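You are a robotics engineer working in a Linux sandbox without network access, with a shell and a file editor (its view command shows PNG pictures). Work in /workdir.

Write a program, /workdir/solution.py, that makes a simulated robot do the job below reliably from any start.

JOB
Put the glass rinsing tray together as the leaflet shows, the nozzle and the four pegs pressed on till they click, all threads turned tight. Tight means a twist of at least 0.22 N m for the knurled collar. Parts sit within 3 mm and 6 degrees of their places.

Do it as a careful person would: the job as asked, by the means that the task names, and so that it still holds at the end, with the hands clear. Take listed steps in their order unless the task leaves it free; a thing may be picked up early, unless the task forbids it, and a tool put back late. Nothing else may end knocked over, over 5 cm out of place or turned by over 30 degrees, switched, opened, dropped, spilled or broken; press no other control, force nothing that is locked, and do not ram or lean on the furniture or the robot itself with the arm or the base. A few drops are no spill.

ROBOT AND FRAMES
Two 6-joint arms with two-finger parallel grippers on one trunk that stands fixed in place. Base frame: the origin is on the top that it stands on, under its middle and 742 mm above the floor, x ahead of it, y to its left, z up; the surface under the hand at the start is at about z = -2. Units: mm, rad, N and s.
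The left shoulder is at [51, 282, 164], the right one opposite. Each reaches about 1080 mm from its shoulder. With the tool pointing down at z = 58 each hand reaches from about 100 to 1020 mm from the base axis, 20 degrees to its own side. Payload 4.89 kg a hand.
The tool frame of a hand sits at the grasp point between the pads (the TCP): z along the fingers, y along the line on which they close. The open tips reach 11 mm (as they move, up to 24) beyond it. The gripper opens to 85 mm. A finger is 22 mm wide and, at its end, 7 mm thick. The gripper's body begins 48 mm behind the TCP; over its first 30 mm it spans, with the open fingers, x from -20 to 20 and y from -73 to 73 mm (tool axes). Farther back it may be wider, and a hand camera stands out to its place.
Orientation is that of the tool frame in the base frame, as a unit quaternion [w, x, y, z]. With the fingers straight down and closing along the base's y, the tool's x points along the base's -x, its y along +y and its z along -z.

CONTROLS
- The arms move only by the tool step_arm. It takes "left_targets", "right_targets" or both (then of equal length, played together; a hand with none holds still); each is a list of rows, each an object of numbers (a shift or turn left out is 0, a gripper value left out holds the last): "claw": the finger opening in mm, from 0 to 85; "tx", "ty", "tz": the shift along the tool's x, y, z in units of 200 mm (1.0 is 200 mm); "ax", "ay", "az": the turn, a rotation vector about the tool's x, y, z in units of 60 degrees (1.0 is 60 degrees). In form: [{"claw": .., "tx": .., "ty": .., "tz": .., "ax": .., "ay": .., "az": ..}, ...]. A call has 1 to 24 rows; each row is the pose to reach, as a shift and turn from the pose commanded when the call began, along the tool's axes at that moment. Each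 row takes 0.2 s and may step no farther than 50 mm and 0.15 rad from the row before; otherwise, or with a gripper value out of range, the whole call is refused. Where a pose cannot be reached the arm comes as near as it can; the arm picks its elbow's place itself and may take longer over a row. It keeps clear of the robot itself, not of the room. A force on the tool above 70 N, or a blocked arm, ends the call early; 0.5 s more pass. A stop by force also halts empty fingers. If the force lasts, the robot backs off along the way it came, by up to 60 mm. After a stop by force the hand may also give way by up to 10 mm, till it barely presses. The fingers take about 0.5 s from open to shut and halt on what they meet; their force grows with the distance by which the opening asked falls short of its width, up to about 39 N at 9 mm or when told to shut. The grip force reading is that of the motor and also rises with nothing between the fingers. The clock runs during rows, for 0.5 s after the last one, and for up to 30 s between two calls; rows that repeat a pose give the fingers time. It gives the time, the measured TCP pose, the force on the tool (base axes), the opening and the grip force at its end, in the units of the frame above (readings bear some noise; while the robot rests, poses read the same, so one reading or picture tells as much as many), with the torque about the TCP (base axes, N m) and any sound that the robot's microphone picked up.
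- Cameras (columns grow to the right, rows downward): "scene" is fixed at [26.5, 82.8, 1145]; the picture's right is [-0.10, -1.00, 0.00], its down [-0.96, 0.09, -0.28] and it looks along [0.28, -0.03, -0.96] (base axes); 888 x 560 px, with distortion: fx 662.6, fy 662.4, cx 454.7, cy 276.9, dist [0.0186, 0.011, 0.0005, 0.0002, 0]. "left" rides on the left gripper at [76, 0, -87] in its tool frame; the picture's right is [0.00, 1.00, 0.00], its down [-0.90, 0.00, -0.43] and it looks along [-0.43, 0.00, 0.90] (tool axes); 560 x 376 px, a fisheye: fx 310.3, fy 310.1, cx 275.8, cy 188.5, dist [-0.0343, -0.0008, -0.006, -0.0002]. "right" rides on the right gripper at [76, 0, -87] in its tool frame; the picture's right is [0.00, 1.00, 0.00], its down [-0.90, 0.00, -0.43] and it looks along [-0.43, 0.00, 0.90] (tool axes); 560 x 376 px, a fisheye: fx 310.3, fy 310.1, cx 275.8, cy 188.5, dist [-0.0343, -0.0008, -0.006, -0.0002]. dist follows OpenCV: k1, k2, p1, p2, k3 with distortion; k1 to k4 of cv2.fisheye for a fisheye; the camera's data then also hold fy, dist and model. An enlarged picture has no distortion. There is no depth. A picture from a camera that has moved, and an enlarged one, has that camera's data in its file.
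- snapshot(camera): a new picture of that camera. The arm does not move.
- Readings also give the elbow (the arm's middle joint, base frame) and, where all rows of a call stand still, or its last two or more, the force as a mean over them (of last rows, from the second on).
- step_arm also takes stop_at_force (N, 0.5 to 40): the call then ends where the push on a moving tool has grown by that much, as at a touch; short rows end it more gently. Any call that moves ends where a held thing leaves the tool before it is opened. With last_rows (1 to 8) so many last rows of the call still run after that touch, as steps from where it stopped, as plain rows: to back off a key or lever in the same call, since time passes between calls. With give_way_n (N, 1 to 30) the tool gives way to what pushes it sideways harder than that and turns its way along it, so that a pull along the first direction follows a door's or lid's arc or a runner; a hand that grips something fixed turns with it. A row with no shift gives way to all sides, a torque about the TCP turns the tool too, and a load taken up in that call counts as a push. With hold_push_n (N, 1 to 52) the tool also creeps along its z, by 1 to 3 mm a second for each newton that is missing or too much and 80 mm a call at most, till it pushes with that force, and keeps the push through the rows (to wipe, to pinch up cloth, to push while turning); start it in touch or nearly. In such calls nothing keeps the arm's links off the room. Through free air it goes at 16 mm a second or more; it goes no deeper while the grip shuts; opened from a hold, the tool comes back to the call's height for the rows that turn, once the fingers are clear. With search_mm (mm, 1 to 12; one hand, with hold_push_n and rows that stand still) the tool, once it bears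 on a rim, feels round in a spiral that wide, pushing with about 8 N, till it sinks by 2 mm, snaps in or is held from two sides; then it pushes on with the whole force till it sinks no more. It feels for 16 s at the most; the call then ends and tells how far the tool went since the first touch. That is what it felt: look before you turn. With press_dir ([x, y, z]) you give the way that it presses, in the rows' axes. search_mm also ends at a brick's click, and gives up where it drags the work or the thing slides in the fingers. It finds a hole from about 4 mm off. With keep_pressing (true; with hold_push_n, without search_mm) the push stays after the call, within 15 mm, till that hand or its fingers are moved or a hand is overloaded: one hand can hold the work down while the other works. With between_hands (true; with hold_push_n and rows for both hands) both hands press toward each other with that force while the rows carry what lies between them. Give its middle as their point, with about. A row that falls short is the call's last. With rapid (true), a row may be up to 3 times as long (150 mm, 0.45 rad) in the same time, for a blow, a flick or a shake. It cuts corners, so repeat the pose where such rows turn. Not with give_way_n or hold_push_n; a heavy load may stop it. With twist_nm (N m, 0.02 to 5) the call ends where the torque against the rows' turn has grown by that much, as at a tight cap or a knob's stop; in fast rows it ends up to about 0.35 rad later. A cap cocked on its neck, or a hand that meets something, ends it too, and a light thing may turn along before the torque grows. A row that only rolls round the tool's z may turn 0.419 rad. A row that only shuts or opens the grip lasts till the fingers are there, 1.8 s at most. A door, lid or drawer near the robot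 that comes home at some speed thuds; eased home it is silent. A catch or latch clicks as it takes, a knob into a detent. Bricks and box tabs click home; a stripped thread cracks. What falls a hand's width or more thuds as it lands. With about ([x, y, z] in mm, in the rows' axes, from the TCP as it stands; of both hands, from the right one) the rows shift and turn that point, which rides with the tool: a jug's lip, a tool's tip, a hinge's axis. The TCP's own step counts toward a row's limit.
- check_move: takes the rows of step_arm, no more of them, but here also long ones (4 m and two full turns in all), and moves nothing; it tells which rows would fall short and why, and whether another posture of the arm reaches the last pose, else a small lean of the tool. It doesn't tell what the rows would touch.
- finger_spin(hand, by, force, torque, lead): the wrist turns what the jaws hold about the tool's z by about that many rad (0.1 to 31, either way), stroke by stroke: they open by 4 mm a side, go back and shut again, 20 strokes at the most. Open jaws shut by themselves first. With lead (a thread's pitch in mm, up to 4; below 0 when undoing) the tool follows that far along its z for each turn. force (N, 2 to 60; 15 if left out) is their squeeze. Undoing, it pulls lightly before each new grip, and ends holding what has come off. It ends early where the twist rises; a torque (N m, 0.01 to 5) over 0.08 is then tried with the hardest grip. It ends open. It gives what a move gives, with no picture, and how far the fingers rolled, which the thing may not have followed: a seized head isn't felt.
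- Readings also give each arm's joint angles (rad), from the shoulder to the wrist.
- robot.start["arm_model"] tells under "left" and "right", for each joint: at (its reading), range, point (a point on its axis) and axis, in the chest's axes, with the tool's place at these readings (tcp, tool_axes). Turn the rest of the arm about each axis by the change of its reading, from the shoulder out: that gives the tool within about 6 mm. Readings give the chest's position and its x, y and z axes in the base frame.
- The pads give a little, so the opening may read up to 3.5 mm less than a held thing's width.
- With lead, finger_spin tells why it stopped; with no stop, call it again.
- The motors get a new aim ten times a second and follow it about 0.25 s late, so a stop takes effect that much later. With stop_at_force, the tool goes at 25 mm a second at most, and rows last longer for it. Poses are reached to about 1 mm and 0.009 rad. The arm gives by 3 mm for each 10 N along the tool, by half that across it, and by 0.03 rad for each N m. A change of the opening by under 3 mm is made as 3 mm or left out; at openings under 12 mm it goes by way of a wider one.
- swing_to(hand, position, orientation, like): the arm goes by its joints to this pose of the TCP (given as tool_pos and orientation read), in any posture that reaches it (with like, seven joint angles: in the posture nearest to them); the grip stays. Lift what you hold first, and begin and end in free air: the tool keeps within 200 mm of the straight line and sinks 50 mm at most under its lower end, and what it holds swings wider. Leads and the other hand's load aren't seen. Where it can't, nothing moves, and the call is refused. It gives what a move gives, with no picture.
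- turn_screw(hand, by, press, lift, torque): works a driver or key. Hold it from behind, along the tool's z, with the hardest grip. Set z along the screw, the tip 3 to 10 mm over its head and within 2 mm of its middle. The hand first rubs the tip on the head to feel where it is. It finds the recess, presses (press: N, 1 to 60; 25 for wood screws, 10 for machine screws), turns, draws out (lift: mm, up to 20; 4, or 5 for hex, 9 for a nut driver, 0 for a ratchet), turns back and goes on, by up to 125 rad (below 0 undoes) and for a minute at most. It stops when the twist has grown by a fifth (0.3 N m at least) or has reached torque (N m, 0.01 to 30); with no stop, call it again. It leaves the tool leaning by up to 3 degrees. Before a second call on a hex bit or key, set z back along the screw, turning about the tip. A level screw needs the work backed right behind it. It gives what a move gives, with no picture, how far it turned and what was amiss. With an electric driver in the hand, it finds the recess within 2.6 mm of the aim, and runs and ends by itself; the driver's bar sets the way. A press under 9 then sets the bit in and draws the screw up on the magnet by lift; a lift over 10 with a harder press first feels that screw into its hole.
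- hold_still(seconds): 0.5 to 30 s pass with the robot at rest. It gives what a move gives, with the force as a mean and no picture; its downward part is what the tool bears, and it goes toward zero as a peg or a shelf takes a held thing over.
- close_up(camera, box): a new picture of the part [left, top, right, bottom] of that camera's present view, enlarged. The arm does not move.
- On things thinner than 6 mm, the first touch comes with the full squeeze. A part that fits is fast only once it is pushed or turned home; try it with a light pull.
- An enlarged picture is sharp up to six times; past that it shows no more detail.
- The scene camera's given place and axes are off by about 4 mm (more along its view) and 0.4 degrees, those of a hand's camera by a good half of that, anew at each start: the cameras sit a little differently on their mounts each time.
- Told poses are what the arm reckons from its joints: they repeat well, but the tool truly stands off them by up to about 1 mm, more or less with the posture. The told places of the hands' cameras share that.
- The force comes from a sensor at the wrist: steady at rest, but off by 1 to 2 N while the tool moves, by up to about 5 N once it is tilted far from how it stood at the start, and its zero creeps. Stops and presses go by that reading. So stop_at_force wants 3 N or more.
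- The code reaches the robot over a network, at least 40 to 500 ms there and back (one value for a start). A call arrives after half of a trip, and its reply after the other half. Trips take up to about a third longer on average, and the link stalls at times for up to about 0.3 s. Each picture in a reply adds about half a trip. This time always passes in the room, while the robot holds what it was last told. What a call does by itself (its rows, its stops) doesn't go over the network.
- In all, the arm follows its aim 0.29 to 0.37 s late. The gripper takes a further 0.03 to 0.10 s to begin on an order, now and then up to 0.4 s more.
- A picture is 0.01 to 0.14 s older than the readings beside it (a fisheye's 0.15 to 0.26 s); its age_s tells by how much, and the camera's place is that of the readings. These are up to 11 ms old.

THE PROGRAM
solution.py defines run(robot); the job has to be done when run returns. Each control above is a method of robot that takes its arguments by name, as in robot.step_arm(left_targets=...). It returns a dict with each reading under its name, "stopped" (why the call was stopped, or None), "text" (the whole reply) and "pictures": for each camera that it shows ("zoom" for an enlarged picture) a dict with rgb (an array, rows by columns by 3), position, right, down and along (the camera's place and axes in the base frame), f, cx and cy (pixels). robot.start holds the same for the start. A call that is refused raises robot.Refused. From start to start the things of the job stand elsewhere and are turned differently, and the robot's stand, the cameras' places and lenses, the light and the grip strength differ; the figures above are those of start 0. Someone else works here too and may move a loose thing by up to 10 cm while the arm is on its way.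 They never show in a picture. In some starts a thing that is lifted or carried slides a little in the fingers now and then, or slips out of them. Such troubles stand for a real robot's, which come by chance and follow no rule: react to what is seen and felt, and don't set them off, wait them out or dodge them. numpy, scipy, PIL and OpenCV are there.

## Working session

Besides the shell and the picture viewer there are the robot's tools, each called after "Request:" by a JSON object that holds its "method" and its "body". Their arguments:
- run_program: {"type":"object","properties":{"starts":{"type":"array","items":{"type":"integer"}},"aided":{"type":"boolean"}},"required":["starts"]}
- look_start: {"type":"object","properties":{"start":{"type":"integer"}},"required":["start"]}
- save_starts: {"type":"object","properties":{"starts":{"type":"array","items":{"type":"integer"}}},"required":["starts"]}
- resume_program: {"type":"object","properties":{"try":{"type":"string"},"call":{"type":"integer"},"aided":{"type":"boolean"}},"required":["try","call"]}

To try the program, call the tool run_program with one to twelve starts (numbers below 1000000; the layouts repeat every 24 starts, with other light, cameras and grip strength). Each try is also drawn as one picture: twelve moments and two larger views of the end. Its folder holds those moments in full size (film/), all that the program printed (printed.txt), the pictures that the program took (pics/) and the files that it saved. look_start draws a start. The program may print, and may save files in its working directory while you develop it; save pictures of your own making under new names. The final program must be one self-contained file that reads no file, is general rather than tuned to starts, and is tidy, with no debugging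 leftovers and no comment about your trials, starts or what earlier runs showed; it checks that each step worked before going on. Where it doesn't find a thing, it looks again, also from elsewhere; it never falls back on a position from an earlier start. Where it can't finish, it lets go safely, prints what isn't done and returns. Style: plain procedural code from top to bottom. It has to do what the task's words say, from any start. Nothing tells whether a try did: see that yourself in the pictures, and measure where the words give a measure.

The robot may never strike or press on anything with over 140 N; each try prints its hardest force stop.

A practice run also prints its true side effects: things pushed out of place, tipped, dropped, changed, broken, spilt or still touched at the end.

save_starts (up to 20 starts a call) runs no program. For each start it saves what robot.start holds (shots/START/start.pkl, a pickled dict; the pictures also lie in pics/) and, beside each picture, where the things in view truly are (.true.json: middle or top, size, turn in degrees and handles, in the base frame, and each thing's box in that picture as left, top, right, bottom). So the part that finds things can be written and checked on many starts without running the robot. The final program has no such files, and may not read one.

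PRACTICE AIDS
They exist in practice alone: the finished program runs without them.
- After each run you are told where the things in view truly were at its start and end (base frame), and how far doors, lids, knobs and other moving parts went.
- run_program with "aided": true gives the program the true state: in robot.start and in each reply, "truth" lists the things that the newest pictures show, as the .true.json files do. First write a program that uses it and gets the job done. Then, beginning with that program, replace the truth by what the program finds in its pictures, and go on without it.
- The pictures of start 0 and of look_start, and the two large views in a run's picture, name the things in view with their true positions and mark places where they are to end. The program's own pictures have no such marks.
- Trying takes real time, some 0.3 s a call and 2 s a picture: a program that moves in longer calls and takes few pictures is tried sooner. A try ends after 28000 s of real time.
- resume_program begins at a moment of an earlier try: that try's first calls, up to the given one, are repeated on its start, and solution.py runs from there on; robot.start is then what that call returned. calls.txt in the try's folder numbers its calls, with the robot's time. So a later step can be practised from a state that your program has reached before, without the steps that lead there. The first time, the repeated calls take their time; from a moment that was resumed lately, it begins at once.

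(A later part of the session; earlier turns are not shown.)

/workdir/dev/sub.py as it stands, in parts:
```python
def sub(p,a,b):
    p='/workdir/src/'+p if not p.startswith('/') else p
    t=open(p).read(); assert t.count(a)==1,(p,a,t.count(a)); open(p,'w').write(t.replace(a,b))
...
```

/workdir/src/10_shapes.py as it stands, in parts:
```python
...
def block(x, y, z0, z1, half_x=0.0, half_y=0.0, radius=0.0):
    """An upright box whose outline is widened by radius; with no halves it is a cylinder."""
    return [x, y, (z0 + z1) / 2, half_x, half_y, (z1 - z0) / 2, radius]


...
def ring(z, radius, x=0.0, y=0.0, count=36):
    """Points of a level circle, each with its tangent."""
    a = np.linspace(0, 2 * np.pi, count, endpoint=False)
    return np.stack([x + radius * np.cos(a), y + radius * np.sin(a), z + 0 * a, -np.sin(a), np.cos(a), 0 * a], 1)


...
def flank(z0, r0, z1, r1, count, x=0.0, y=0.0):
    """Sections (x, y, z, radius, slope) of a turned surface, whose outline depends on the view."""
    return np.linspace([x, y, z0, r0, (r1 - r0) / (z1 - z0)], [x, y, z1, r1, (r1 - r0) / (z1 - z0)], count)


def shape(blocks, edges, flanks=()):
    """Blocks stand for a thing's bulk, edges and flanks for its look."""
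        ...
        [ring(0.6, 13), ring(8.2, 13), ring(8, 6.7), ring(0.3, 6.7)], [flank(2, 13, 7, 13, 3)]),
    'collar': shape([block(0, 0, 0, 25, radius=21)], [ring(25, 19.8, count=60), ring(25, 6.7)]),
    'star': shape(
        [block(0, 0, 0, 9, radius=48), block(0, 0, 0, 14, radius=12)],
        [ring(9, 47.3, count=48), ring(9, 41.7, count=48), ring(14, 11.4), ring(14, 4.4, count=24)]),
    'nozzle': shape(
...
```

```bash
cd /workdir && cat src/80_setup.py src/90_run.py; cat dev/build.py dev/why.py dev/det.py dev/lg.sh dev/g.sh dev/sub.py; ls runs | tail -20
```

```text
def new_job(robot):
    things = [dict(kind=kind, pose=None, hand=None, hold=None, width=None, base=None, seat=None, fast=False, askew=False)
              for kind in KINDS]
    unknown_room = [level(90), wall_at(620, 0, 0.14), wall_at(620, 0, -0.14),
                    (upright(890, 0, 0), np.array([block(0, 0, 0, 275, 500, 460)]))]
    job = dict(robot=robot, now=robot.start, things=things, table=-5.0, table_spread=3.0, room=unknown_room,
               lenses=robot.start['pictures'], clicks=0, failures=0, known=False, lost_at=np.array([350.0, 0, 0]),
               camera_error={hand: np.zeros(6) for hand in SIDE}, told_mounts={hand: [] for hand in SIDE})
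    first(job, 'stem').update(base='holder', seat=upright(0, 0, 6))
    return job


def get_to_know(job):
    """Finds the room and all things, and calibrates both hand cameras."""
    for hand in SIDE:
        pose = tool_pose(job, hand)
        move(job, hand, shifted(pose, Z * max(340 - pose[0][2], 1)))
    views = survey(job, 0)
    job['table_tint'] = {hand: table_tint([view for view in views if view['hand'] == hand]) for hand in SIDE}
    measure_room(job, views)
    for thing in job['things']:
        set_pose(job, thing, None)
    adopt(job, scan(job, views, False))
    if first(job, 'pan')['pose'] is None:
        raise RuntimeError('the pan was not found')
    for hand in ('right', 'left'):
        calibrate(job, hand)
    for view in views:
        view['pose'] = corrected(view['told'], job['camera_error'][view['hand']])
    for thing in job['things'][1:]:
        set_pose(job, thing, None)
    adopt(job, scan(job, views, False))
    job['known'] = True
    log_state(job, 'known')  #D


# ---------------------------------------------------------------- the job

# The parts in the leaflet's order, each with its seat in the pan.
STEPS = ([('stem', BOSS_X, 0, 12), ('strainer', DRAIN_X, 0, 12), ('seal', BOSS_X, 0, 34), ('collar', BOSS_X, 0, 23),
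          ('star', BOSS_X, 0, 58.5), ('nozzle', BOSS_X, 0, 72.7)]
         + [('grid', x, 0, 12) for x in GRID_X] + [('peg', x, y, 40) for x, y in POSTS])


def plan_step(job, kind, spot):
    """Picks a part and the way to bring it to the seat; if all lie badly, the way to lay one down better."""
    pan = first(job, 'pan')
    loose = [thing for thing in job['things'] if thing['kind'] == kind and thing['base'] != 'pan']
    loose = [thing for thing in loose if thing['askew']][:1] or loose
    places = [compose(pan['pose'], upright(*spot, yaw)) for yaw in YAWS[::{'grid': 12, 'star': 4}.get(kind, 1)]]
    plan = min((plan_transfer(job, thing, places) for thing in loose), key=lambda plan: plan['cost'])
    toppled = TILTS[kind][0] == 0 and not is_upright(loose[0]['pose'])
    if toppled or plan['cost'] > (7 + job['failures'] if kind == 'peg' else 30) or plan['width'] != GRIPS[kind][0][0]:
        detour = plan_detour(job, loose)
        if np.isfinite(detour['cost']):
            return detour
    if np.isinf(plan['cost']):
        lose(job, loose[0], loose[0]['pose'][0])
        raise RuntimeError('no hand can bring the %s' % kind)
    return dict(plan, seat=compose(invert(pan['pose']), plan['place']))


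def sits_at(job, thing, spot):
    """Whether a part that is not yet fast is on this seat."""
    if thing['base'] == 'pan':
        return length(thing['seat'][0] - spot) < 10
    position, axes = compose(invert(first(job, 'pan')['pose']), thing['pose'])
    return length((position - spot)[:2]) < 4 and position[2] < FITS[thing['kind']][2] + 2 and axes[2, 2] > 0.98


def bring(job, kind, spot):
    """Finds a part of this kind and sets it on the seat, unless one is there; gives the part."""
    pan = first(job, 'pan')
    for _ in range(8):
        if missing(job):
            search(job, job['lost_at'])
        for thing in job['things']:
            if thing['kind'] == kind and sits_at(job, thing, spot):
                thing.update(base='pan', askew=False, seat=upright(*spot, heading(thing['pose'][1][:, 0] @ pan['pose'][1])))
                set_pose(job, pan, pan['pose'])
                return thing
        plan = plan_step(job, kind, spot)
        hand, thing = plan['hand'], plan['thing']
        make_room(job, hand, plan['other'])
        set_opening(job, hand, WIDE_OPEN)
        if check_from_above(job, hand, pan) and check_from_above(job, hand, stand_of(job, thing)):
            take(job, plan)
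            if plan['seat'] is not None:
                insert(job, thing, plan['seat'])
                return thing
            put_down(job, thing, plan['place'])
    raise RuntimeError('the %s could not be taken' % kind)


def inspect(job, thing):
    """Makes sure by eye that a part which was only set in has stayed on its seat."""
    kind, pan = thing['kind'], first(job, 'pan')
    hand = min(SIDE, key=lambda hand: length(tool_pose(job, hand)[0] - thing['pose'][0]))
    set_opening(job, hand, WIDE_OPEN)
    for variety in (0, 6, 6):
        check_from_above(job, hand, pan, variety)
        view = look(job, hand, middle_of(kind, thing['pose']), SHAPES[kind]['size'] + 30)
        if confirm(job, [view], thing, spread_of(thing, 1)):
            if kind == 'grid':
                thing['seat'] = compose(invert(pan['pose']), thing['pose'])
            return
    lose(job, thing, thing['pose'][0])
    raise RuntimeError('the %s is not seen on its seat' % kind)


def build_in(job, kind, spot):
    thing = bring(job, kind, spot)
    if kind == 'collar':
        tighten(job, thing)
    elif kind not in ('seal', 'nozzle', 'peg'):
        inspect(job, thing)
    elif not thing['fast']:
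        press_home(job, thing)
    thing['fast'] = True
    log_error(job, 'BUILT', kind, compose(first(job, 'pan')['pose'], upright(*spot)))  #D
    log_state(job, 'built ' + kind)  #D


def recover(job):
    """After something went wrong: lifts both hands clear, and lays down what they still hold."""
    for hand in SIDE:
        thing, pose = carried_by(job, hand), tool_pose(job, hand)
        if thing and not is_gripped(job, thing):
            lose(job, thing, pose[0])
        if not carried_by(job, hand) and job['now'][hand + '_finger_force'] > 5 and opening_of(job, hand) > 2:
            set_opening(job, hand, min(opening_of(job, hand) + 14, WIDE_OPEN))
        if pose[0][2] < job['table'] + 150:
            move(job, hand, shifted(pose, 60 * Z), step=5, stop_at_force=20)
    for hand in SIDE:
        thing = carried_by(job, hand)
        if thing:
            lay_aside(job, thing)


def run(robot):
    job = new_job(robot)
    job = load_job(robot) or job  #D
    steps = list(STEPS)
    steps = steps[sum(t['base'] == 'pan' and t['fast'] for t in job['things']):_LAST_STEP]  #D
    while steps and job['failures'] < 8:
        kind, *spot = steps[0]
        try:
            if job['failures']:
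                recover(job)
            if not job['known']:
                get_to_know(job)
            build_in(job, kind, spot)
            steps, job['failures'] = steps[1:], 0
        except (RuntimeError, robot.Refused) as trouble:
            print('At the %s: %s' % (kind, trouble))
            log('TROUBLE', kind, trouble)  #D
            log_state(job, 'trouble')  #D
            job['failures'] += 1
            if job['failures'] > _MOST_FAILURES: break  #D
    print('Not done: ' + ', '.join(step[0] for step in steps) if steps else 'The tray is put together.')
    try:
        recover(job)
        for hand in sorted(SIDE, key=lambda hand: tool_pose(job, hand)[0][2]):
            park(job, hand)
    except (RuntimeError, robot.Refused) as trouble:
        print('While clearing the hands: %s' % trouble)
"""build.py dev|final [main.py] [resume=RUN:CALL] [last=N] [fails=N]"""
import glob,sys,re
mode=sys.argv[1]
opt=dict(a.split('=') for a in sys.argv[2:] if '=' in a)
files=sorted(glob.glob('/workdir/src/[0-8]*.py'))
main=([a for a in sys.argv[2:] if '=' not in a] or ['/workdir/src/90_run.py'])
t=''.join(open(f).read() for f in files+main)
r=opt.get('resume')
t=t.replace('_MOST_FAILURES = None, 12, 2','_MOST_FAILURES = %r, %s, %s'%((r.split(':')[0],int(r.split(':')[1])) if r else None,opt.get('last',12),opt.get('fails',2)))
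t=t.replace("'p': 0.0, 'kinds': ''","'p': %s, 'kinds': %r"%(opt.get('drop',0.0),opt.get('kinds','')))
if mode=='final':
    t=''.join(l for l in t.splitlines(True) if not l.rstrip().endswith('#D'))
compile(t,'s','exec')
open('/workdir/solution.py','w').write(t)
print(len(t.splitlines()),'lines')
__name__='x'
exec(open('/workdir/dev/plan_test.py').read())
np.set_printoptions(suppress=True,precision=2,linewidth=200)
def why(job,t,hand,pose,oj,op):
    J=inverse(hand,[pose])
    if np.isnan(J[0,0]): return 'nan'
    arm,tool=robot_balls(hand,J,hand_balls(op));al=np.concatenate([arm+[0,0,0,8],tool],1)[0]
    def pair(a,b):
        d=length(a[:,None,:3]-b[None,:,:3])-a[:,None,3]-b[None,:,3]
        i,j=np.unravel_index(d.argmin(),d.shape);return d.min(),i,j
    ob=obstacles_of(job,[t]);g=[gap_to_obstacles(al[None,5:],[o])[0] for o in ob]
    own=pair(al[18:],arm[0,:9]);ot=pair(al[5:],np.concatenate(robot_balls(OTHER[hand],oj,hand_balls(85)),1)[0]);fo=pair(tool[0,4:],arm[0,13:20])
    return min([(round(min(g)),'obs',int(np.argmin(g))),(round(own[0]-19),'own',int(own[1]+18),int(own[2])),(round(ot[0]-19),'oth',int(ot[1]+5),int(ot[2])),(round(fo[0]-5),'fore')])
exec(open('/workdir/dev/load.py').read())
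import time
from multiprocessing import Pool
cv2.setNumThreads(1)
def one(s):
    t0=time.time()
    V=views(survey_run(s));T=truths(V);V=V[:22]
    job=dict(things=[],table=-5.0,table_spread=3.0,table_tint={h:table_tint([v for v in V if v['hand']==h]) for h in SIDE})
    measure_room(job,V)
    L=[t for t in T if t['name']=='leaflet'][0]
    w=job['room'][0][0];lf=job['room'][1][0];Lp=true_pose(L)
    out='%d wall %.0f %.0f gap %.0f leaf %s %.0f |'%(s,w[0][0],np.degrees(heading(w[1][:,0])),-to_local(w,to_base(Lp,np.array([[-210,76,0],[210,76,0],[0,96,0]])))[:,0].max(),to_local(Lp,lf[0])[:2].round(),np.degrees(heading(lf[1][:,0]))-L['yaw'])
    for k in ('pan','holder','strainer','seal','collar','star','nozzle','grid','peg'):
        S=[(x['pose'],x['merit']) for v in V for x in sightings(job,[v],dict(kind=k),False)]
        C=np.array([t['centre'] for t in T if NAMES.get(t['name'])==k])
        good=[[] for c in C];bad=[0]
        for p,a in S:
            d=length((middle_of(k,p)-C)[:,:2])
            (good[d.argmin()] if d.min()<12 else bad).append(a)
        out+=' %s %d/%d'%(k[:4],100*min(max(g+[0]) for g in good),100*max(bad))
    return out+' %.0fs'%(time.time()-t0),cv2.resize(255*job['green'].T[::-1,::-1],None,fx=.5,fy=.5)
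if __name__=='__main__':
    R=Pool(2).map(one,[int(a) for a in sys.argv[1:]] or range(24,48))
    for r in R: print(r[0])
    cv2.imwrite('v/a.png',tile([cv2.cvtColor(r[1],cv2.COLOR_GRAY2BGR) for r in R],6))
#!/bin/bash
# lg.sh run [from] [to] [all]
awk -v a=${2:-0} -v b=${3:-99999} '{n=substr($1,2)+0; if(n>=a&&n<=b)print}' /workdir/runs/$1/log.txt | { if [ -z "$4" ]; then grep -v '    \. '; else cat; fi; } | grep -v '=====' | sed -E "s/ ax\[-?0.0, -?0.0, 1.0\]//; s/, / /g; s/step_arm //; s/ +/ /g; s/ [0-9]+s\]/]/; s/the force on the tool changed by.*/touch/; s/; the commanded pose is now the measured one//; s/\{'stop_at_force': ([0-9]+)\}/g\1/" | { if [ -z "$T" ]; then sed -E 's/ T \[[^]]*\]//'; else cat; fi; } | sed -E "s/np.float64//g; s/np.(True|False)_/\1/g; s/False/F/g; s/True/T/g; s/[()]//g" | cut -c1-${W:-200}
#!/bin/bash
# g.sh runprefix pattern : grep logs
for d in /workdir/runs/$1*/; do grep -E "$2" $d/log.txt | sed -E 's/ ax\[-?0.0, -?0.0, 1.0\]//; s/, / /g; s/step_arm //; s/ +/ /g; s/ [0-9]+s\]/]/' | { if [ -n "$P" ]; then sed -E 's/ \[[^]]*\]( ax\[[^]]*\])? yaw-?[0-9.]+//'; else cat; fi; } | sed -E "s/np.float64//g; s/np.(True|False)_/\1/g; s/False/F/g; s/True/T/g; s/[()]//g" | cut -c1-${W:-200} | sed "s/^/$(basename $d | sed 's/.*start//') /"; done
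def sub(p,a,b):
    p='/workdir/src/'+p if not p.startswith('/') else p
    t=open(p).read(); assert t.count(a)==1,(p,a,t.count(a)); open(p,'w').write(t.replace(a,b))
def between(p,a,b,new):
    p='/workdir/src/'+p if not p.startswith('/') else p
    t=open(p).read(); i=t.index(a); j=t.index(b,i+1) if b else len(t); open(p,'w').write(t[:i]+new+t[j:])
018_start9
019_start6
020_start48
020_start49
020_start50
020_start51
020_start53
020_start54
020_start60
020_start61
020_start63
020_start68
020_start69
020_start71
021_start48
021_start51
021_start53
021_start54
021_start61
021_start71
```

```bash
cd /workdir && cat dev/load.py dev/plan_test.py dev/ov.py dev/show.py; cp -r src dev/src_021; for s in 48 51 54 61; do echo == $s; cat runs/021_start$s/printed.txt | tail -12; ls runs/021_start$s | grep job | tr '\n' ' '; done
```

```text
import glob,sys,pickle,json
sys.path.insert(0,'/workdir/dev')
for _f in sorted(glob.glob('/workdir/src/[0-8]*.py')):
    exec(compile(open(_f).read(),_f,'exec'))
def draw(view,sc=1,g=0.6):
    im=(255*(view['rgb'][:,:,::-1]/255.)**g).astype(np.uint8)
    im=cv2.resize(im,None,fx=sc,fy=sc,interpolation=cv2.INTER_CUBIC)
    if 'last' in view:
        px,n,o,f,_=view['last']
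        for p,a,b in zip(px,o,f):
            cv2.circle(im,tuple((((p+.5)*sc-.5)*16).astype(int).tolist()),20,(0,255,0) if b and abs(a)<1 else ((0,255,255) if b else (255,0,255)),-1,cv2.LINE_AA,4)
    return im
def tile(ims,cols):
    h=max(i.shape[0] for i in ims); w=max(i.shape[1] for i in ims)
    M=np.zeros((-(-len(ims)//cols)*h,cols*w,3),np.uint8)
    for k,i in enumerate(ims):
        r,c=divmod(k,cols); M[r*h:r*h+i.shape[0],c*w:c*w+i.shape[1]]=i
    return M
class Lazy(dict):
    def __missing__(s,k):
        r=s['rgb'];s.update(field=edge_field(r),smooth=cv2.GaussianBlur(r.astype(np.float32),(0,0),0.8),tints=tints(r))
        return dict.__getitem__(s,k) if k in s else {}[k]
def views(run):
    out=[];f=open(run+'/views.pkl','rb')
    while True:
        try:v=pickle.load(f)
        except EOFError:break
        v['rgb']=cv2.imdecode(v['rgb'],1);out.append(Lazy(v))
    return out
def log(*a): 
    if VERBOSE: print(' '.join(_fmt(x) for x in a))
VERBOSE=False
NAMES={'rinser pan':'pan','drain strainer':'strainer','valve stem':'stem','red seal':'seal','black rinser star':'star','drip grid':'grid','knurled collar':'collar','spray nozzle':'nozzle','blue glass peg':'peg','stem holder':'holder','leaflet':'leaflet'}
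def truths(V):
    out={}
    for v in V:
        for t in v['truth'] or []:
            out[(t['name'],tuple(np.round(np.array(t['centre'])/6)))]=t
    res=[]
    for t in out.values():
        if not any(r['name']==t['name'] and length(np.array(r['centre'])-t['centre'])<8 for r in res): res.append(t)
    return res
def survey_run(s): return glob.glob(f'/workdir/runs/00[89]_start{s}')[0]
def true_pose(t,flip=False):
    k=NAMES[t['name']]
    if k=='peg':
        a=np.radians(t['yaw']+(90 if flip else -90));R=turn(Z*a)@turn(Y*np.radians(t['tilt']))
        return np.array(t['centre'])-35.5*R[:,2],R
    return upright(*t['centre'][:2],t['foot_top_z'][0],np.radians(t['yaw']))
exec(open('/workdir/dev/load.py').read())
exec(open('/workdir/src/90_run.py').read())
import time
from multiprocessing import Pool
cv2.setNumThreads(1)
def make_job(s):
    import os
    f=f'/workdir/dev/cache/job{s}.pkl'
    job=pickle.load(open(f,'rb'))
    for t in job['things']: t.update(fast=False,askew=False)
    job['failures']=0
    return job
def lose(*a): pass
def d(pl): return '%s%.0f/%.0f/%.0f'%(pl['hand'][0],[tuple(q) for q in PARKS].index(tuple(pl['other'])),np.degrees(np.arctan2(pl['grasp'][1][2,0],-pl['grasp'][1][2,2])),pl['cost'])+'*'*int(pl['width']!=GRIPS[pl['thing']['kind']][0][0])
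def pp(h,a,b,*sc): return plan_path(h,a,b,12,sc) or plan_path(h,a,b,3,sc)
def paths(job,pl):
    h,t=pl['hand'],pl['thing'];w=pl['width'];g=compose(t['pose'],pl['grasp'])
    J=inverse(h,[backed_off(g,APPROACH),shifted(g,50*Z),shifted(tool_at(pl['place'],pl['grasp']),Z*(50 if pl['seat'] is None else FITS[t['kind']][0]+25-pl['seat'][0][2]))])
    o=''
    if pp(OTHER[h],PARKS[0],pl['other'],hand_balls(85),obstacles_of(job,floor=40),PARKS[0]) is None:o+='!P'
    if pp(h,PARKS[0],J[0],hand_balls(pl['opening']),obstacles_of(job,floor=40),pl['other']) is None:o+='!A'
    if pp(h,J[1],J[2],np.vstack([hand_balls(w),load_balls(t['kind'],invert(pl['grasp']))]),obstacles_of(job,[t],floor=40),pl['other']) is None:o+='!B'
    return o
def one(s):
    job=make_job(s);t0=time.time()
    out='%d'%(s%24)
    for k,*spot in STEPS:
        try:
            for i in range(3):
                pl=plan_step(job,k,spot);t=pl['thing'];p=paths(job,pl)
                if pl['seat'] is not None: break
                out+=' [%s%s]'%(d(pl),p);t['pose']=shifted(pl['place'],-LOFT*Z)
            if pl['cost']>5.5 or p or i: out+=' %s:'%k[:3]+d(pl)+p
        except RuntimeError:
            t=next(t for t in job['things'] if t['kind']==k and t['base']!='pan');out+=' %s:NONE%s'%(k,np.round(middle_of(k,t['pose'])[:2]))
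        t.update(base='pan',seat=upright(*spot));set_pose(job,first(job,'pan'),first(job,'pan')['pose'])
    return out+' %.0fs'%(time.time()-t0)
if __name__=='__main__':
    for r in Pool(2).map(one,[int(a)%24+24 for a in sys.argv[1:]] or range(24,48)): print(r)
"""ov.py run scale start:view:kind ... : fits the kind from its true pose and draws it"""
exec(open('/workdir/dev/load.py').read())
ims=[];C={}
for a in sys.argv[3:]:
    s,n,k=a.split(':')
    if s not in C: C[s]=views(glob.glob('/workdir/runs/%s_start%s'%(sys.argv[1],s))[0])
    v=C[s][int(n)-1]
    T=[t for t in v['truth'] if NAMES.get(t['name']) in SHAPES]
    t=min((t for t in T if NAMES[t['name']]==k),key=lambda t:length(project(v,np.array(t['centre']))-v['centre']))
    scr=[(true_pose(o),SHAPES[NAMES[o['name']]]['blocks']) for o in T if o is not t]
    p,sh=max((fit([v],k,true_pose(t,f),(1,1,.5,0,0,.01),scr) for f in (0,1)),key=lambda r:r[1]); p,sh=fit([v],k,p,(.2,.2,.1,0,0,.002),scr)
    im=draw(v,float(sys.argv[2]),0.8);cv2.putText(im,'%s %.2f'%(a,sh),(3,14),0,.5,(0,255,255));ims.append(im)
cv2.imwrite('/workdir/v/a.png',tile(ims,min(len(ims),int(1700/560/float(sys.argv[2])))))
exec(open('/workdir/dev/load.py').read())
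run=glob.glob('/workdir/runs/'+sys.argv[1]+'*')[0];sc=float(sys.argv[2])
V=views(run)
ims=[]
for a in sys.argv[3:]:
    im=draw(V[int(a)-1],sc,0.8);cv2.putText(im,'v'+a,(3,14),0,.5,(0,255,255));ims.append(im)
cv2.imwrite('/workdir/v/a.png',tile(ims,min(len(ims),int(1500/560/sc))))
== 48
At the stem: the arm stopped on its way: None
At the strainer: the arm stopped on its way: None
At the seal: the seal has slipped
At the collar: the collar has slipped
At the collar: the collar is no longer where it was
At the collar: the collar is no longer where it was
At the collar: the collar is no longer where it was
At the collar: the collar is no longer where it was
Not done: collar, star, nozzle, grid, grid, peg, peg, peg, peg
job_115.pkl job_133.pkl job_231.pkl job_249.pkl job_298.pkl job_326.pkl job_370.pkl job_388.pkl job_521.pkl job_533.pkl job_546.pkl job_559.pkl == 51
At the stem: the arm stopped on its way: None
At the strainer: the arm stopped on its way: None
At the collar: the collar has slipped
At the collar: the collar has slipped
At the collar: the collar has slipped
At the collar: no hand can bring the collar
At the collar: no hand can bring the collar
Not done: collar, star, nozzle, grid, grid, peg, peg, peg, peg
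job_115.pkl job_133.pkl job_184.pkl job_201.pkl job_250.pkl job_300.pkl job_316.pkl job_444.pkl job_503.pkl job_523.pkl job_595.pkl == 54
At the stem: the stem has slipped
At the seal: the seal has slipped
At the seal: the seal was not found
At the seal: the seal was not found
At the seal: the seal was not found
At the seal: the seal was not found
Not done: seal, collar, star, nozzle, grid, grid, peg, peg, peg, peg
job_116.pkl job_140.pkl job_195.pkl job_227.pkl job_251.pkl job_340.pkl job_426.pkl job_512.pkl job_599.pkl == 61
At the stem: the arm stopped on its way: None
At the seal: the seal has slipped
At the star: the arm stopped on its way: None
At the nozzle: the nozzle has slipped
At the grid: the arm stopped on its way: None
At the grid: the grid was not found
At the grid: the grid was not found
At the grid: the grid was not found
At the grid: the grid was not found
Not done: grid, grid, peg, peg, peg, peg
job_1027.pkl job_1121.pkl job_116.pkl job_134.pkl job_279.pkl job_312.pkl job_334.pkl job_471.pkl job_564.pkl job_570.pkl job_588.pkl job_638.pkl job_656.pkl job_714.pkl job_732.pkl job_826.pkl job_919.pkl 
```

```bash
cd /workdir && W=190 dev/g.sh 021_start48 'TEST DROP|examined|found|TROUBLE' | sed -n '28,80p'; W=190 dev/g.sh 021_start51 'TEST DROP|examined|found|TROUBLE' | sed -n '28,80p'; W=190 dev/g.sh 021_start54 'TEST DROP|examined|found|TROUBLE' | sed -n '28,50p'
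```

```text
48 [149 v43] examined stem [333.09 34.6 9.8] [90 F 0.58 90 T 0.54 0 F 0.02]
48 [149 v43] found stem [339.94 -1.96 -1.46] ax[-0.081 0.997 0.0] yaw94.6 0.58 F ERR [-0.0 -0.6 -0.5] tilt 90 yaw 4.0
48 [198 v52] examined stem [489.92 -109.82 -1.46] [90 F 0.72 0 F -0.04]
48 [198 v52] found stem [508.95 -141.57 -1.46] ax[-0.499 0.867 0.0] yaw119.9 0.72 F ERR [-0.2 0.1 -0.5] tilt 90 yaw 30.0
48 [249 v62] TEST DROP strainer [329.25 112.32 76.84] ax[0.002 -0.003 1.0] yaw5.4
48 [249 v62] TROUBLE strainer the arm stopped on its way: None
48 [267 v66] examined strainer [369.32 133.57 3.04] [0 F 0.92 120 T 0.4 120 F 0.36 90 T 0.33 150 T 0.24]
48 [267 v66] found strainer [369.75 133.83 -7.46] yaw0.0 0.92 F ERR [-0.2 -0.2 0.0] tilt 0 yaw 172.0
48 [324 v79] TEST DROP seal [217.71 169.46 72.35] ax[-0.001 -0.004 1.0] yaw159.7
48 [326 v80] TROUBLE seal the seal has slipped
48 [346 v85] examined seal [218.57 167.76 48.28] [0 T 0.58 30 T 0.29 90 T 0.23 150 T 0.23 60 T 0.22]
48 [346 v85] found seal [216.62 168.37 49.33] ax[0.069 0.16 0.985] yaw-164.0 0.58 T ERR [-0.1 0.0 -0.6] tilt 11 yaw 117.0
48 [388 v89] TEST DROP collar [269.42 -370.62 42.34] yaw0.0
48 [388 v89] TROUBLE collar the collar has slipped
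48 [418 v94] examined collar [195.09 -206.41 12.22] [0 T 0.15 30 T 0.15]
48 [510 v120] examined collar [133.18 125.94 13.54] [90 T 0.63 60 T 0.25 90 F 0.08 180 F -0.05 120 T -0.09]
48 [510 v120] found collar [121.42 115.42 55.75] ax[0.985 0.173 0.005] yaw26.7 0.63 T ERR [-77.3 543.6 50.8] tilt 0 yaw 179.0
48 [521 v123] TROUBLE collar the collar is no longer where it was
48 [533 v126] TROUBLE collar the collar is no longer where it was
48 [546 v129] TROUBLE collar the collar is no longer where it was
48 [559 v132] TROUBLE collar the collar is no longer where it was
51 [150 v43] examined stem [355.04 -342.42 -2.82] [90 F 0.73 90 T 0.65 0 F 0.14]
51 [150 v43] found stem [347.35 -306.85 -2.82] ax[0.223 -0.975 0.0] yaw-77.1 0.73 F ERR [0.5 0.6 0.2] tilt 90 yaw -167.0
51 [201 v53] TEST DROP strainer [384.45 -63.04 54.59] ax[-0.005 0.003 1.0] yaw1.4
51 [201 v53] TROUBLE strainer the arm stopped on its way: None
51 [218 v57] examined strainer [441.07 -89.29 1.68] [0 F 0.75 90 T 0.36 120 F 0.34 90 F 0.32 120 T 0.28]
51 [218 v57] found strainer [440.37 -88.93 -8.82] yaw0.0 0.75 F ERR [0.4 0.1 0.7] tilt 0 yaw -49.0
51 [316 v74] TEST DROP collar [185.87 -421.9 41.46] ax[-0.003 -0.006 1.0] yaw-0.0
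51 [316 v74] TROUBLE collar the collar has slipped
51 [428 v102] examined collar [371.6 -161.36 12.18] [90 T 0.74 90 F 0.43 60 T 0.16 120 T 0.07 30 T 0.07]
51 [428 v102] found collar [386.22 -136.12 18.81] ax[-0.988 0.121 -0.093] yaw5.4 0.74 T ERR [161.9 288.4 14.7] tilt 0 yaw 50.0
51 [444 v105] TROUBLE collar the collar has slipped
51 [460 v109] examined collar [379.24 -94.73 12.18] [90 T 0.81 120 T 0.57 90 F 0.44 60 T 0.16 0 T 0.11]
51 [460 v109] found collar [393.73 -81.26 11.81] ax[-0.992 0.118 0.043] yaw-161.9 0.81 T ERR [169.3 343.2 9.4] tilt 0 yaw 50.0
51 [487 v115] examined collar [382.71 -76.23 17.74] [90 T 0.83 90 F 0.53 0 T 0.19 30 T 0.15 60 T 0.07]
51 [487 v115] found collar [396.66 -68.64 21.48] ax[-0.988 0.116 -0.105] yaw31.6 0.83 T ERR [172.3 355.8 17.2] tilt 0 yaw 50.0
51 [503 v118] TROUBLE collar the collar has slipped
51 [523 v122] examined collar [308.23 -11.98 9.0] [0 T 0.76 30 T 0.54 90 T 0.5 120 T 0.37 90 F 0.3]
51 [523 v122] found collar [302.77 -11.76 -15.91] ax[0.023 0.022 1.0] yaw0.5 0.76 T ERR [91.1 411.5 -6.4] tilt 0 yaw 50.0
51 [523 v122] TROUBLE collar no hand can bring the collar
51 [539 v126] examined collar [370.6 -74.5 10.74] [90 T 0.71 90 F 0.59 120 T 0.57 0 T 0.51 30 T 0.4]
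51 [539 v126] found collar [347.79 -79.71 48.64] ax[0.994 -0.098 -0.039] yaw-179.3 0.71 T ERR [148.2 342.1 45.2] tilt 0 yaw 50.0
51 [566 v132] examined collar [384.18 -83.59 12.18] [90 T 0.51 90 F 0.51 120 T 0.41 60 T 0.21 0 T 0.14]
51 [566 v132] found collar [394.43 -139.17 15.08] ax[-0.995 0.097 0.008] yaw102.8 0.51 T ERR [170.0 285.1 12.2] tilt 0 yaw 50.0
51 [595 v138] examined collar [304.3 -20.73 11.39] [0 T 0.83 30 T 0.48]
51 [595 v138] found collar [303.66 -10.94 -16.94] ax[-0.003 -0.01 1.0] yaw-0.7 0.83 T ERR [91.6 411.9 -7.4] tilt 0 yaw 50.0
51 [595 v138] TROUBLE collar no hand can bring the collar
54 [163 v45] examined stem [509.97 -199.93 30.23] [0 F 0.7 90 F 0.08]
54 [163 v45] found stem [509.86 -199.7 -6.27] yaw-178.6 0.7 F ERR [0.9 0.3 0.2] tilt 0 yaw -147.0
54 [244 v62] TEST DROP seal [167.93 -321.8 43.04] ax[-0.003 0.001 1.0] yaw134.2
54 [251 v65] TROUBLE seal the seal has slipped
54 [340 v91] TROUBLE seal the seal was not found
54 [426 v116] TROUBLE seal the seal was not found
54 [512 v141] TROUBLE seal the seal was not found
54 [599 v166] TROUBLE seal the seal was not found
```

```bash
cd /workdir && cat > /tmp/e1.py <<'EOF'
exec(open('/workdir/dev/sub.py').read())
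sub('10_shapes.py',"""    'collar': shape([block(0, 0, 0, 25, radius=21)], [ring(25, 19.8, count=60), ring(25, 6.7)]),
""","""    'collar': shape(
        [block(0, 0, 0, 25, radius=21)],
        [ring(25, 19.8, count=60), ring(25, 6.7), ring(0.3, 20.7, count=48), ring(0, 16)], [flank(3, 21, 22, 21, 10)]),
""")
EOF
python3 /tmp/e1.py; grep -l 'collar' runs/02*/log.txt | head -3; W=170 dev/g.sh 02 'collar.*tilt (9|8|1[0-9])[0-9] ' | head -20; W=170 dev/g.sh 021 'confirm collar' | head
```

```text
runs/020_start48/log.txt
runs/020_start49/log.txt
runs/020_start50/log.txt
48 [378 v88] confirm collar [269.31 -371.32 -7.46] yaw0.0 1.0 moved [-1.03 -0.65 0.0] ERR [-0.7 0.7 0.0] tilt 0 yaw 179.0
48 [383 v89] confirm collar [269.51 -371.08 -7.46] yaw0.0 1.0 moved [0.2 0.24 0.0] ERR [-0.5 0.9 0.0] tilt 0 yaw 179.0
48 [517 v122] confirm collar [115.97 114.26 53.15] ax[0.981 0.15 0.12] yaw11.9 0.55 moved [-5.45 -1.17 -2.59] ERR [-82.8 542.1 49.7] tilt 0 yaw 179.0
48 [521 v123] confirm collar [123.04 119.03 53.17] ax[0.982 0.187 0.039] yaw-1.0 0.31 moved [7.07 4.78 0.02] ERR [-75.7 547.4 48.7] tilt 0 yaw 179.0
48 [529 v125] confirm collar [121.02 114.29 54.39] ax[0.984 0.173 0.042] yaw-4.2 0.99 moved [5.05 0.03 1.24] ERR [-77.7 542.4 49.9] tilt 0 yaw 179.0
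48 [533 v126] confirm collar [127.71 113.88 56.36] ax[0.945 0.166 -0.283] yaw-168.3 0.15 moved [6.69 -0.41 1.97] ERR [-71.5 542.0 47.8] tilt 0 yaw 179.0
48 [542 v128] confirm collar [117.82 111.09 50.55] ax[0.929 0.175 0.326] yaw-8.1 0.66 moved [-3.2 -3.2 -3.84] ERR [-81.6 539.3 49.6] tilt 0 yaw 179.0
48 [546 v129] confirm collar [123.71 108.82 52.0] ax[0.946 0.272 0.177] yaw-30.5 0.26 moved [5.89 -2.27 1.45] ERR [-75.5 538.2 49.2] tilt 0 yaw 179.0
48 [555 v131] confirm collar [115.27 110.71 50.97] ax[0.954 0.168 0.248] yaw-12.4 1.0 moved [-2.55 -0.38 0.42] ERR [-83.8 538.8 49.1] tilt 0 yaw 179.0
48 [559 v132] confirm collar [122.26 109.32 51.85] ax[0.958 0.206 0.199] yaw-25.8 0.3 moved [6.98 -1.39 0.88] ERR [-76.8 537.9 49.3] tilt 0 yaw 179.0
```

```bash
cd /workdir && W=60 dev/g.sh 020 'confirm collar' | awk 'NR%2==0' | head -12; OMP_NUM_THREADS=1 python3 dev/ov.py 021 1.0 48:88:collar 48:89:collar 51:73:collar
```

```text
48 [244 v60] confirm collar [269.57 -371.24 -7.41] yaw0.0 1.0 m
49 [239 v60] confirm collar [519.96 -537.28 -5.52] yaw0.0 0.92 
50 [240 v60] confirm collar [302.39 -381.29 -5.78] yaw0.0 0.99 
51 [240 v60] confirm collar [186.58 -415.45 -8.9] yaw0.0 0.12 m
51 [259 v65] confirm collar [238.31 -372.65 -8.9] yaw0.0 1.0 mo
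53 [236 v59] confirm collar [542.28 -283.08 -3.16] yaw0.0 1.0 m
54 [248 v62] confirm collar [597.42 -166.17 -6.66] yaw0.0 0.95 
60 [283 v71] confirm collar [557.72 -333.73 -7.47] yaw0.0 1.0 m
60 [302 v75] confirm collar [558.36 -334.67 -7.47] yaw0.0 1.0 m
61 [236 v59] confirm collar [619.67 -282.29 -2.82] yaw0.0 1.0 m
63 [263 v65] confirm collar [203.18 -347.09 0.37] yaw0.0 1.0 mo
69 [266 v65] confirm collar [511.25 -226.94 -2.14] yaw0.0 1.0 m
```

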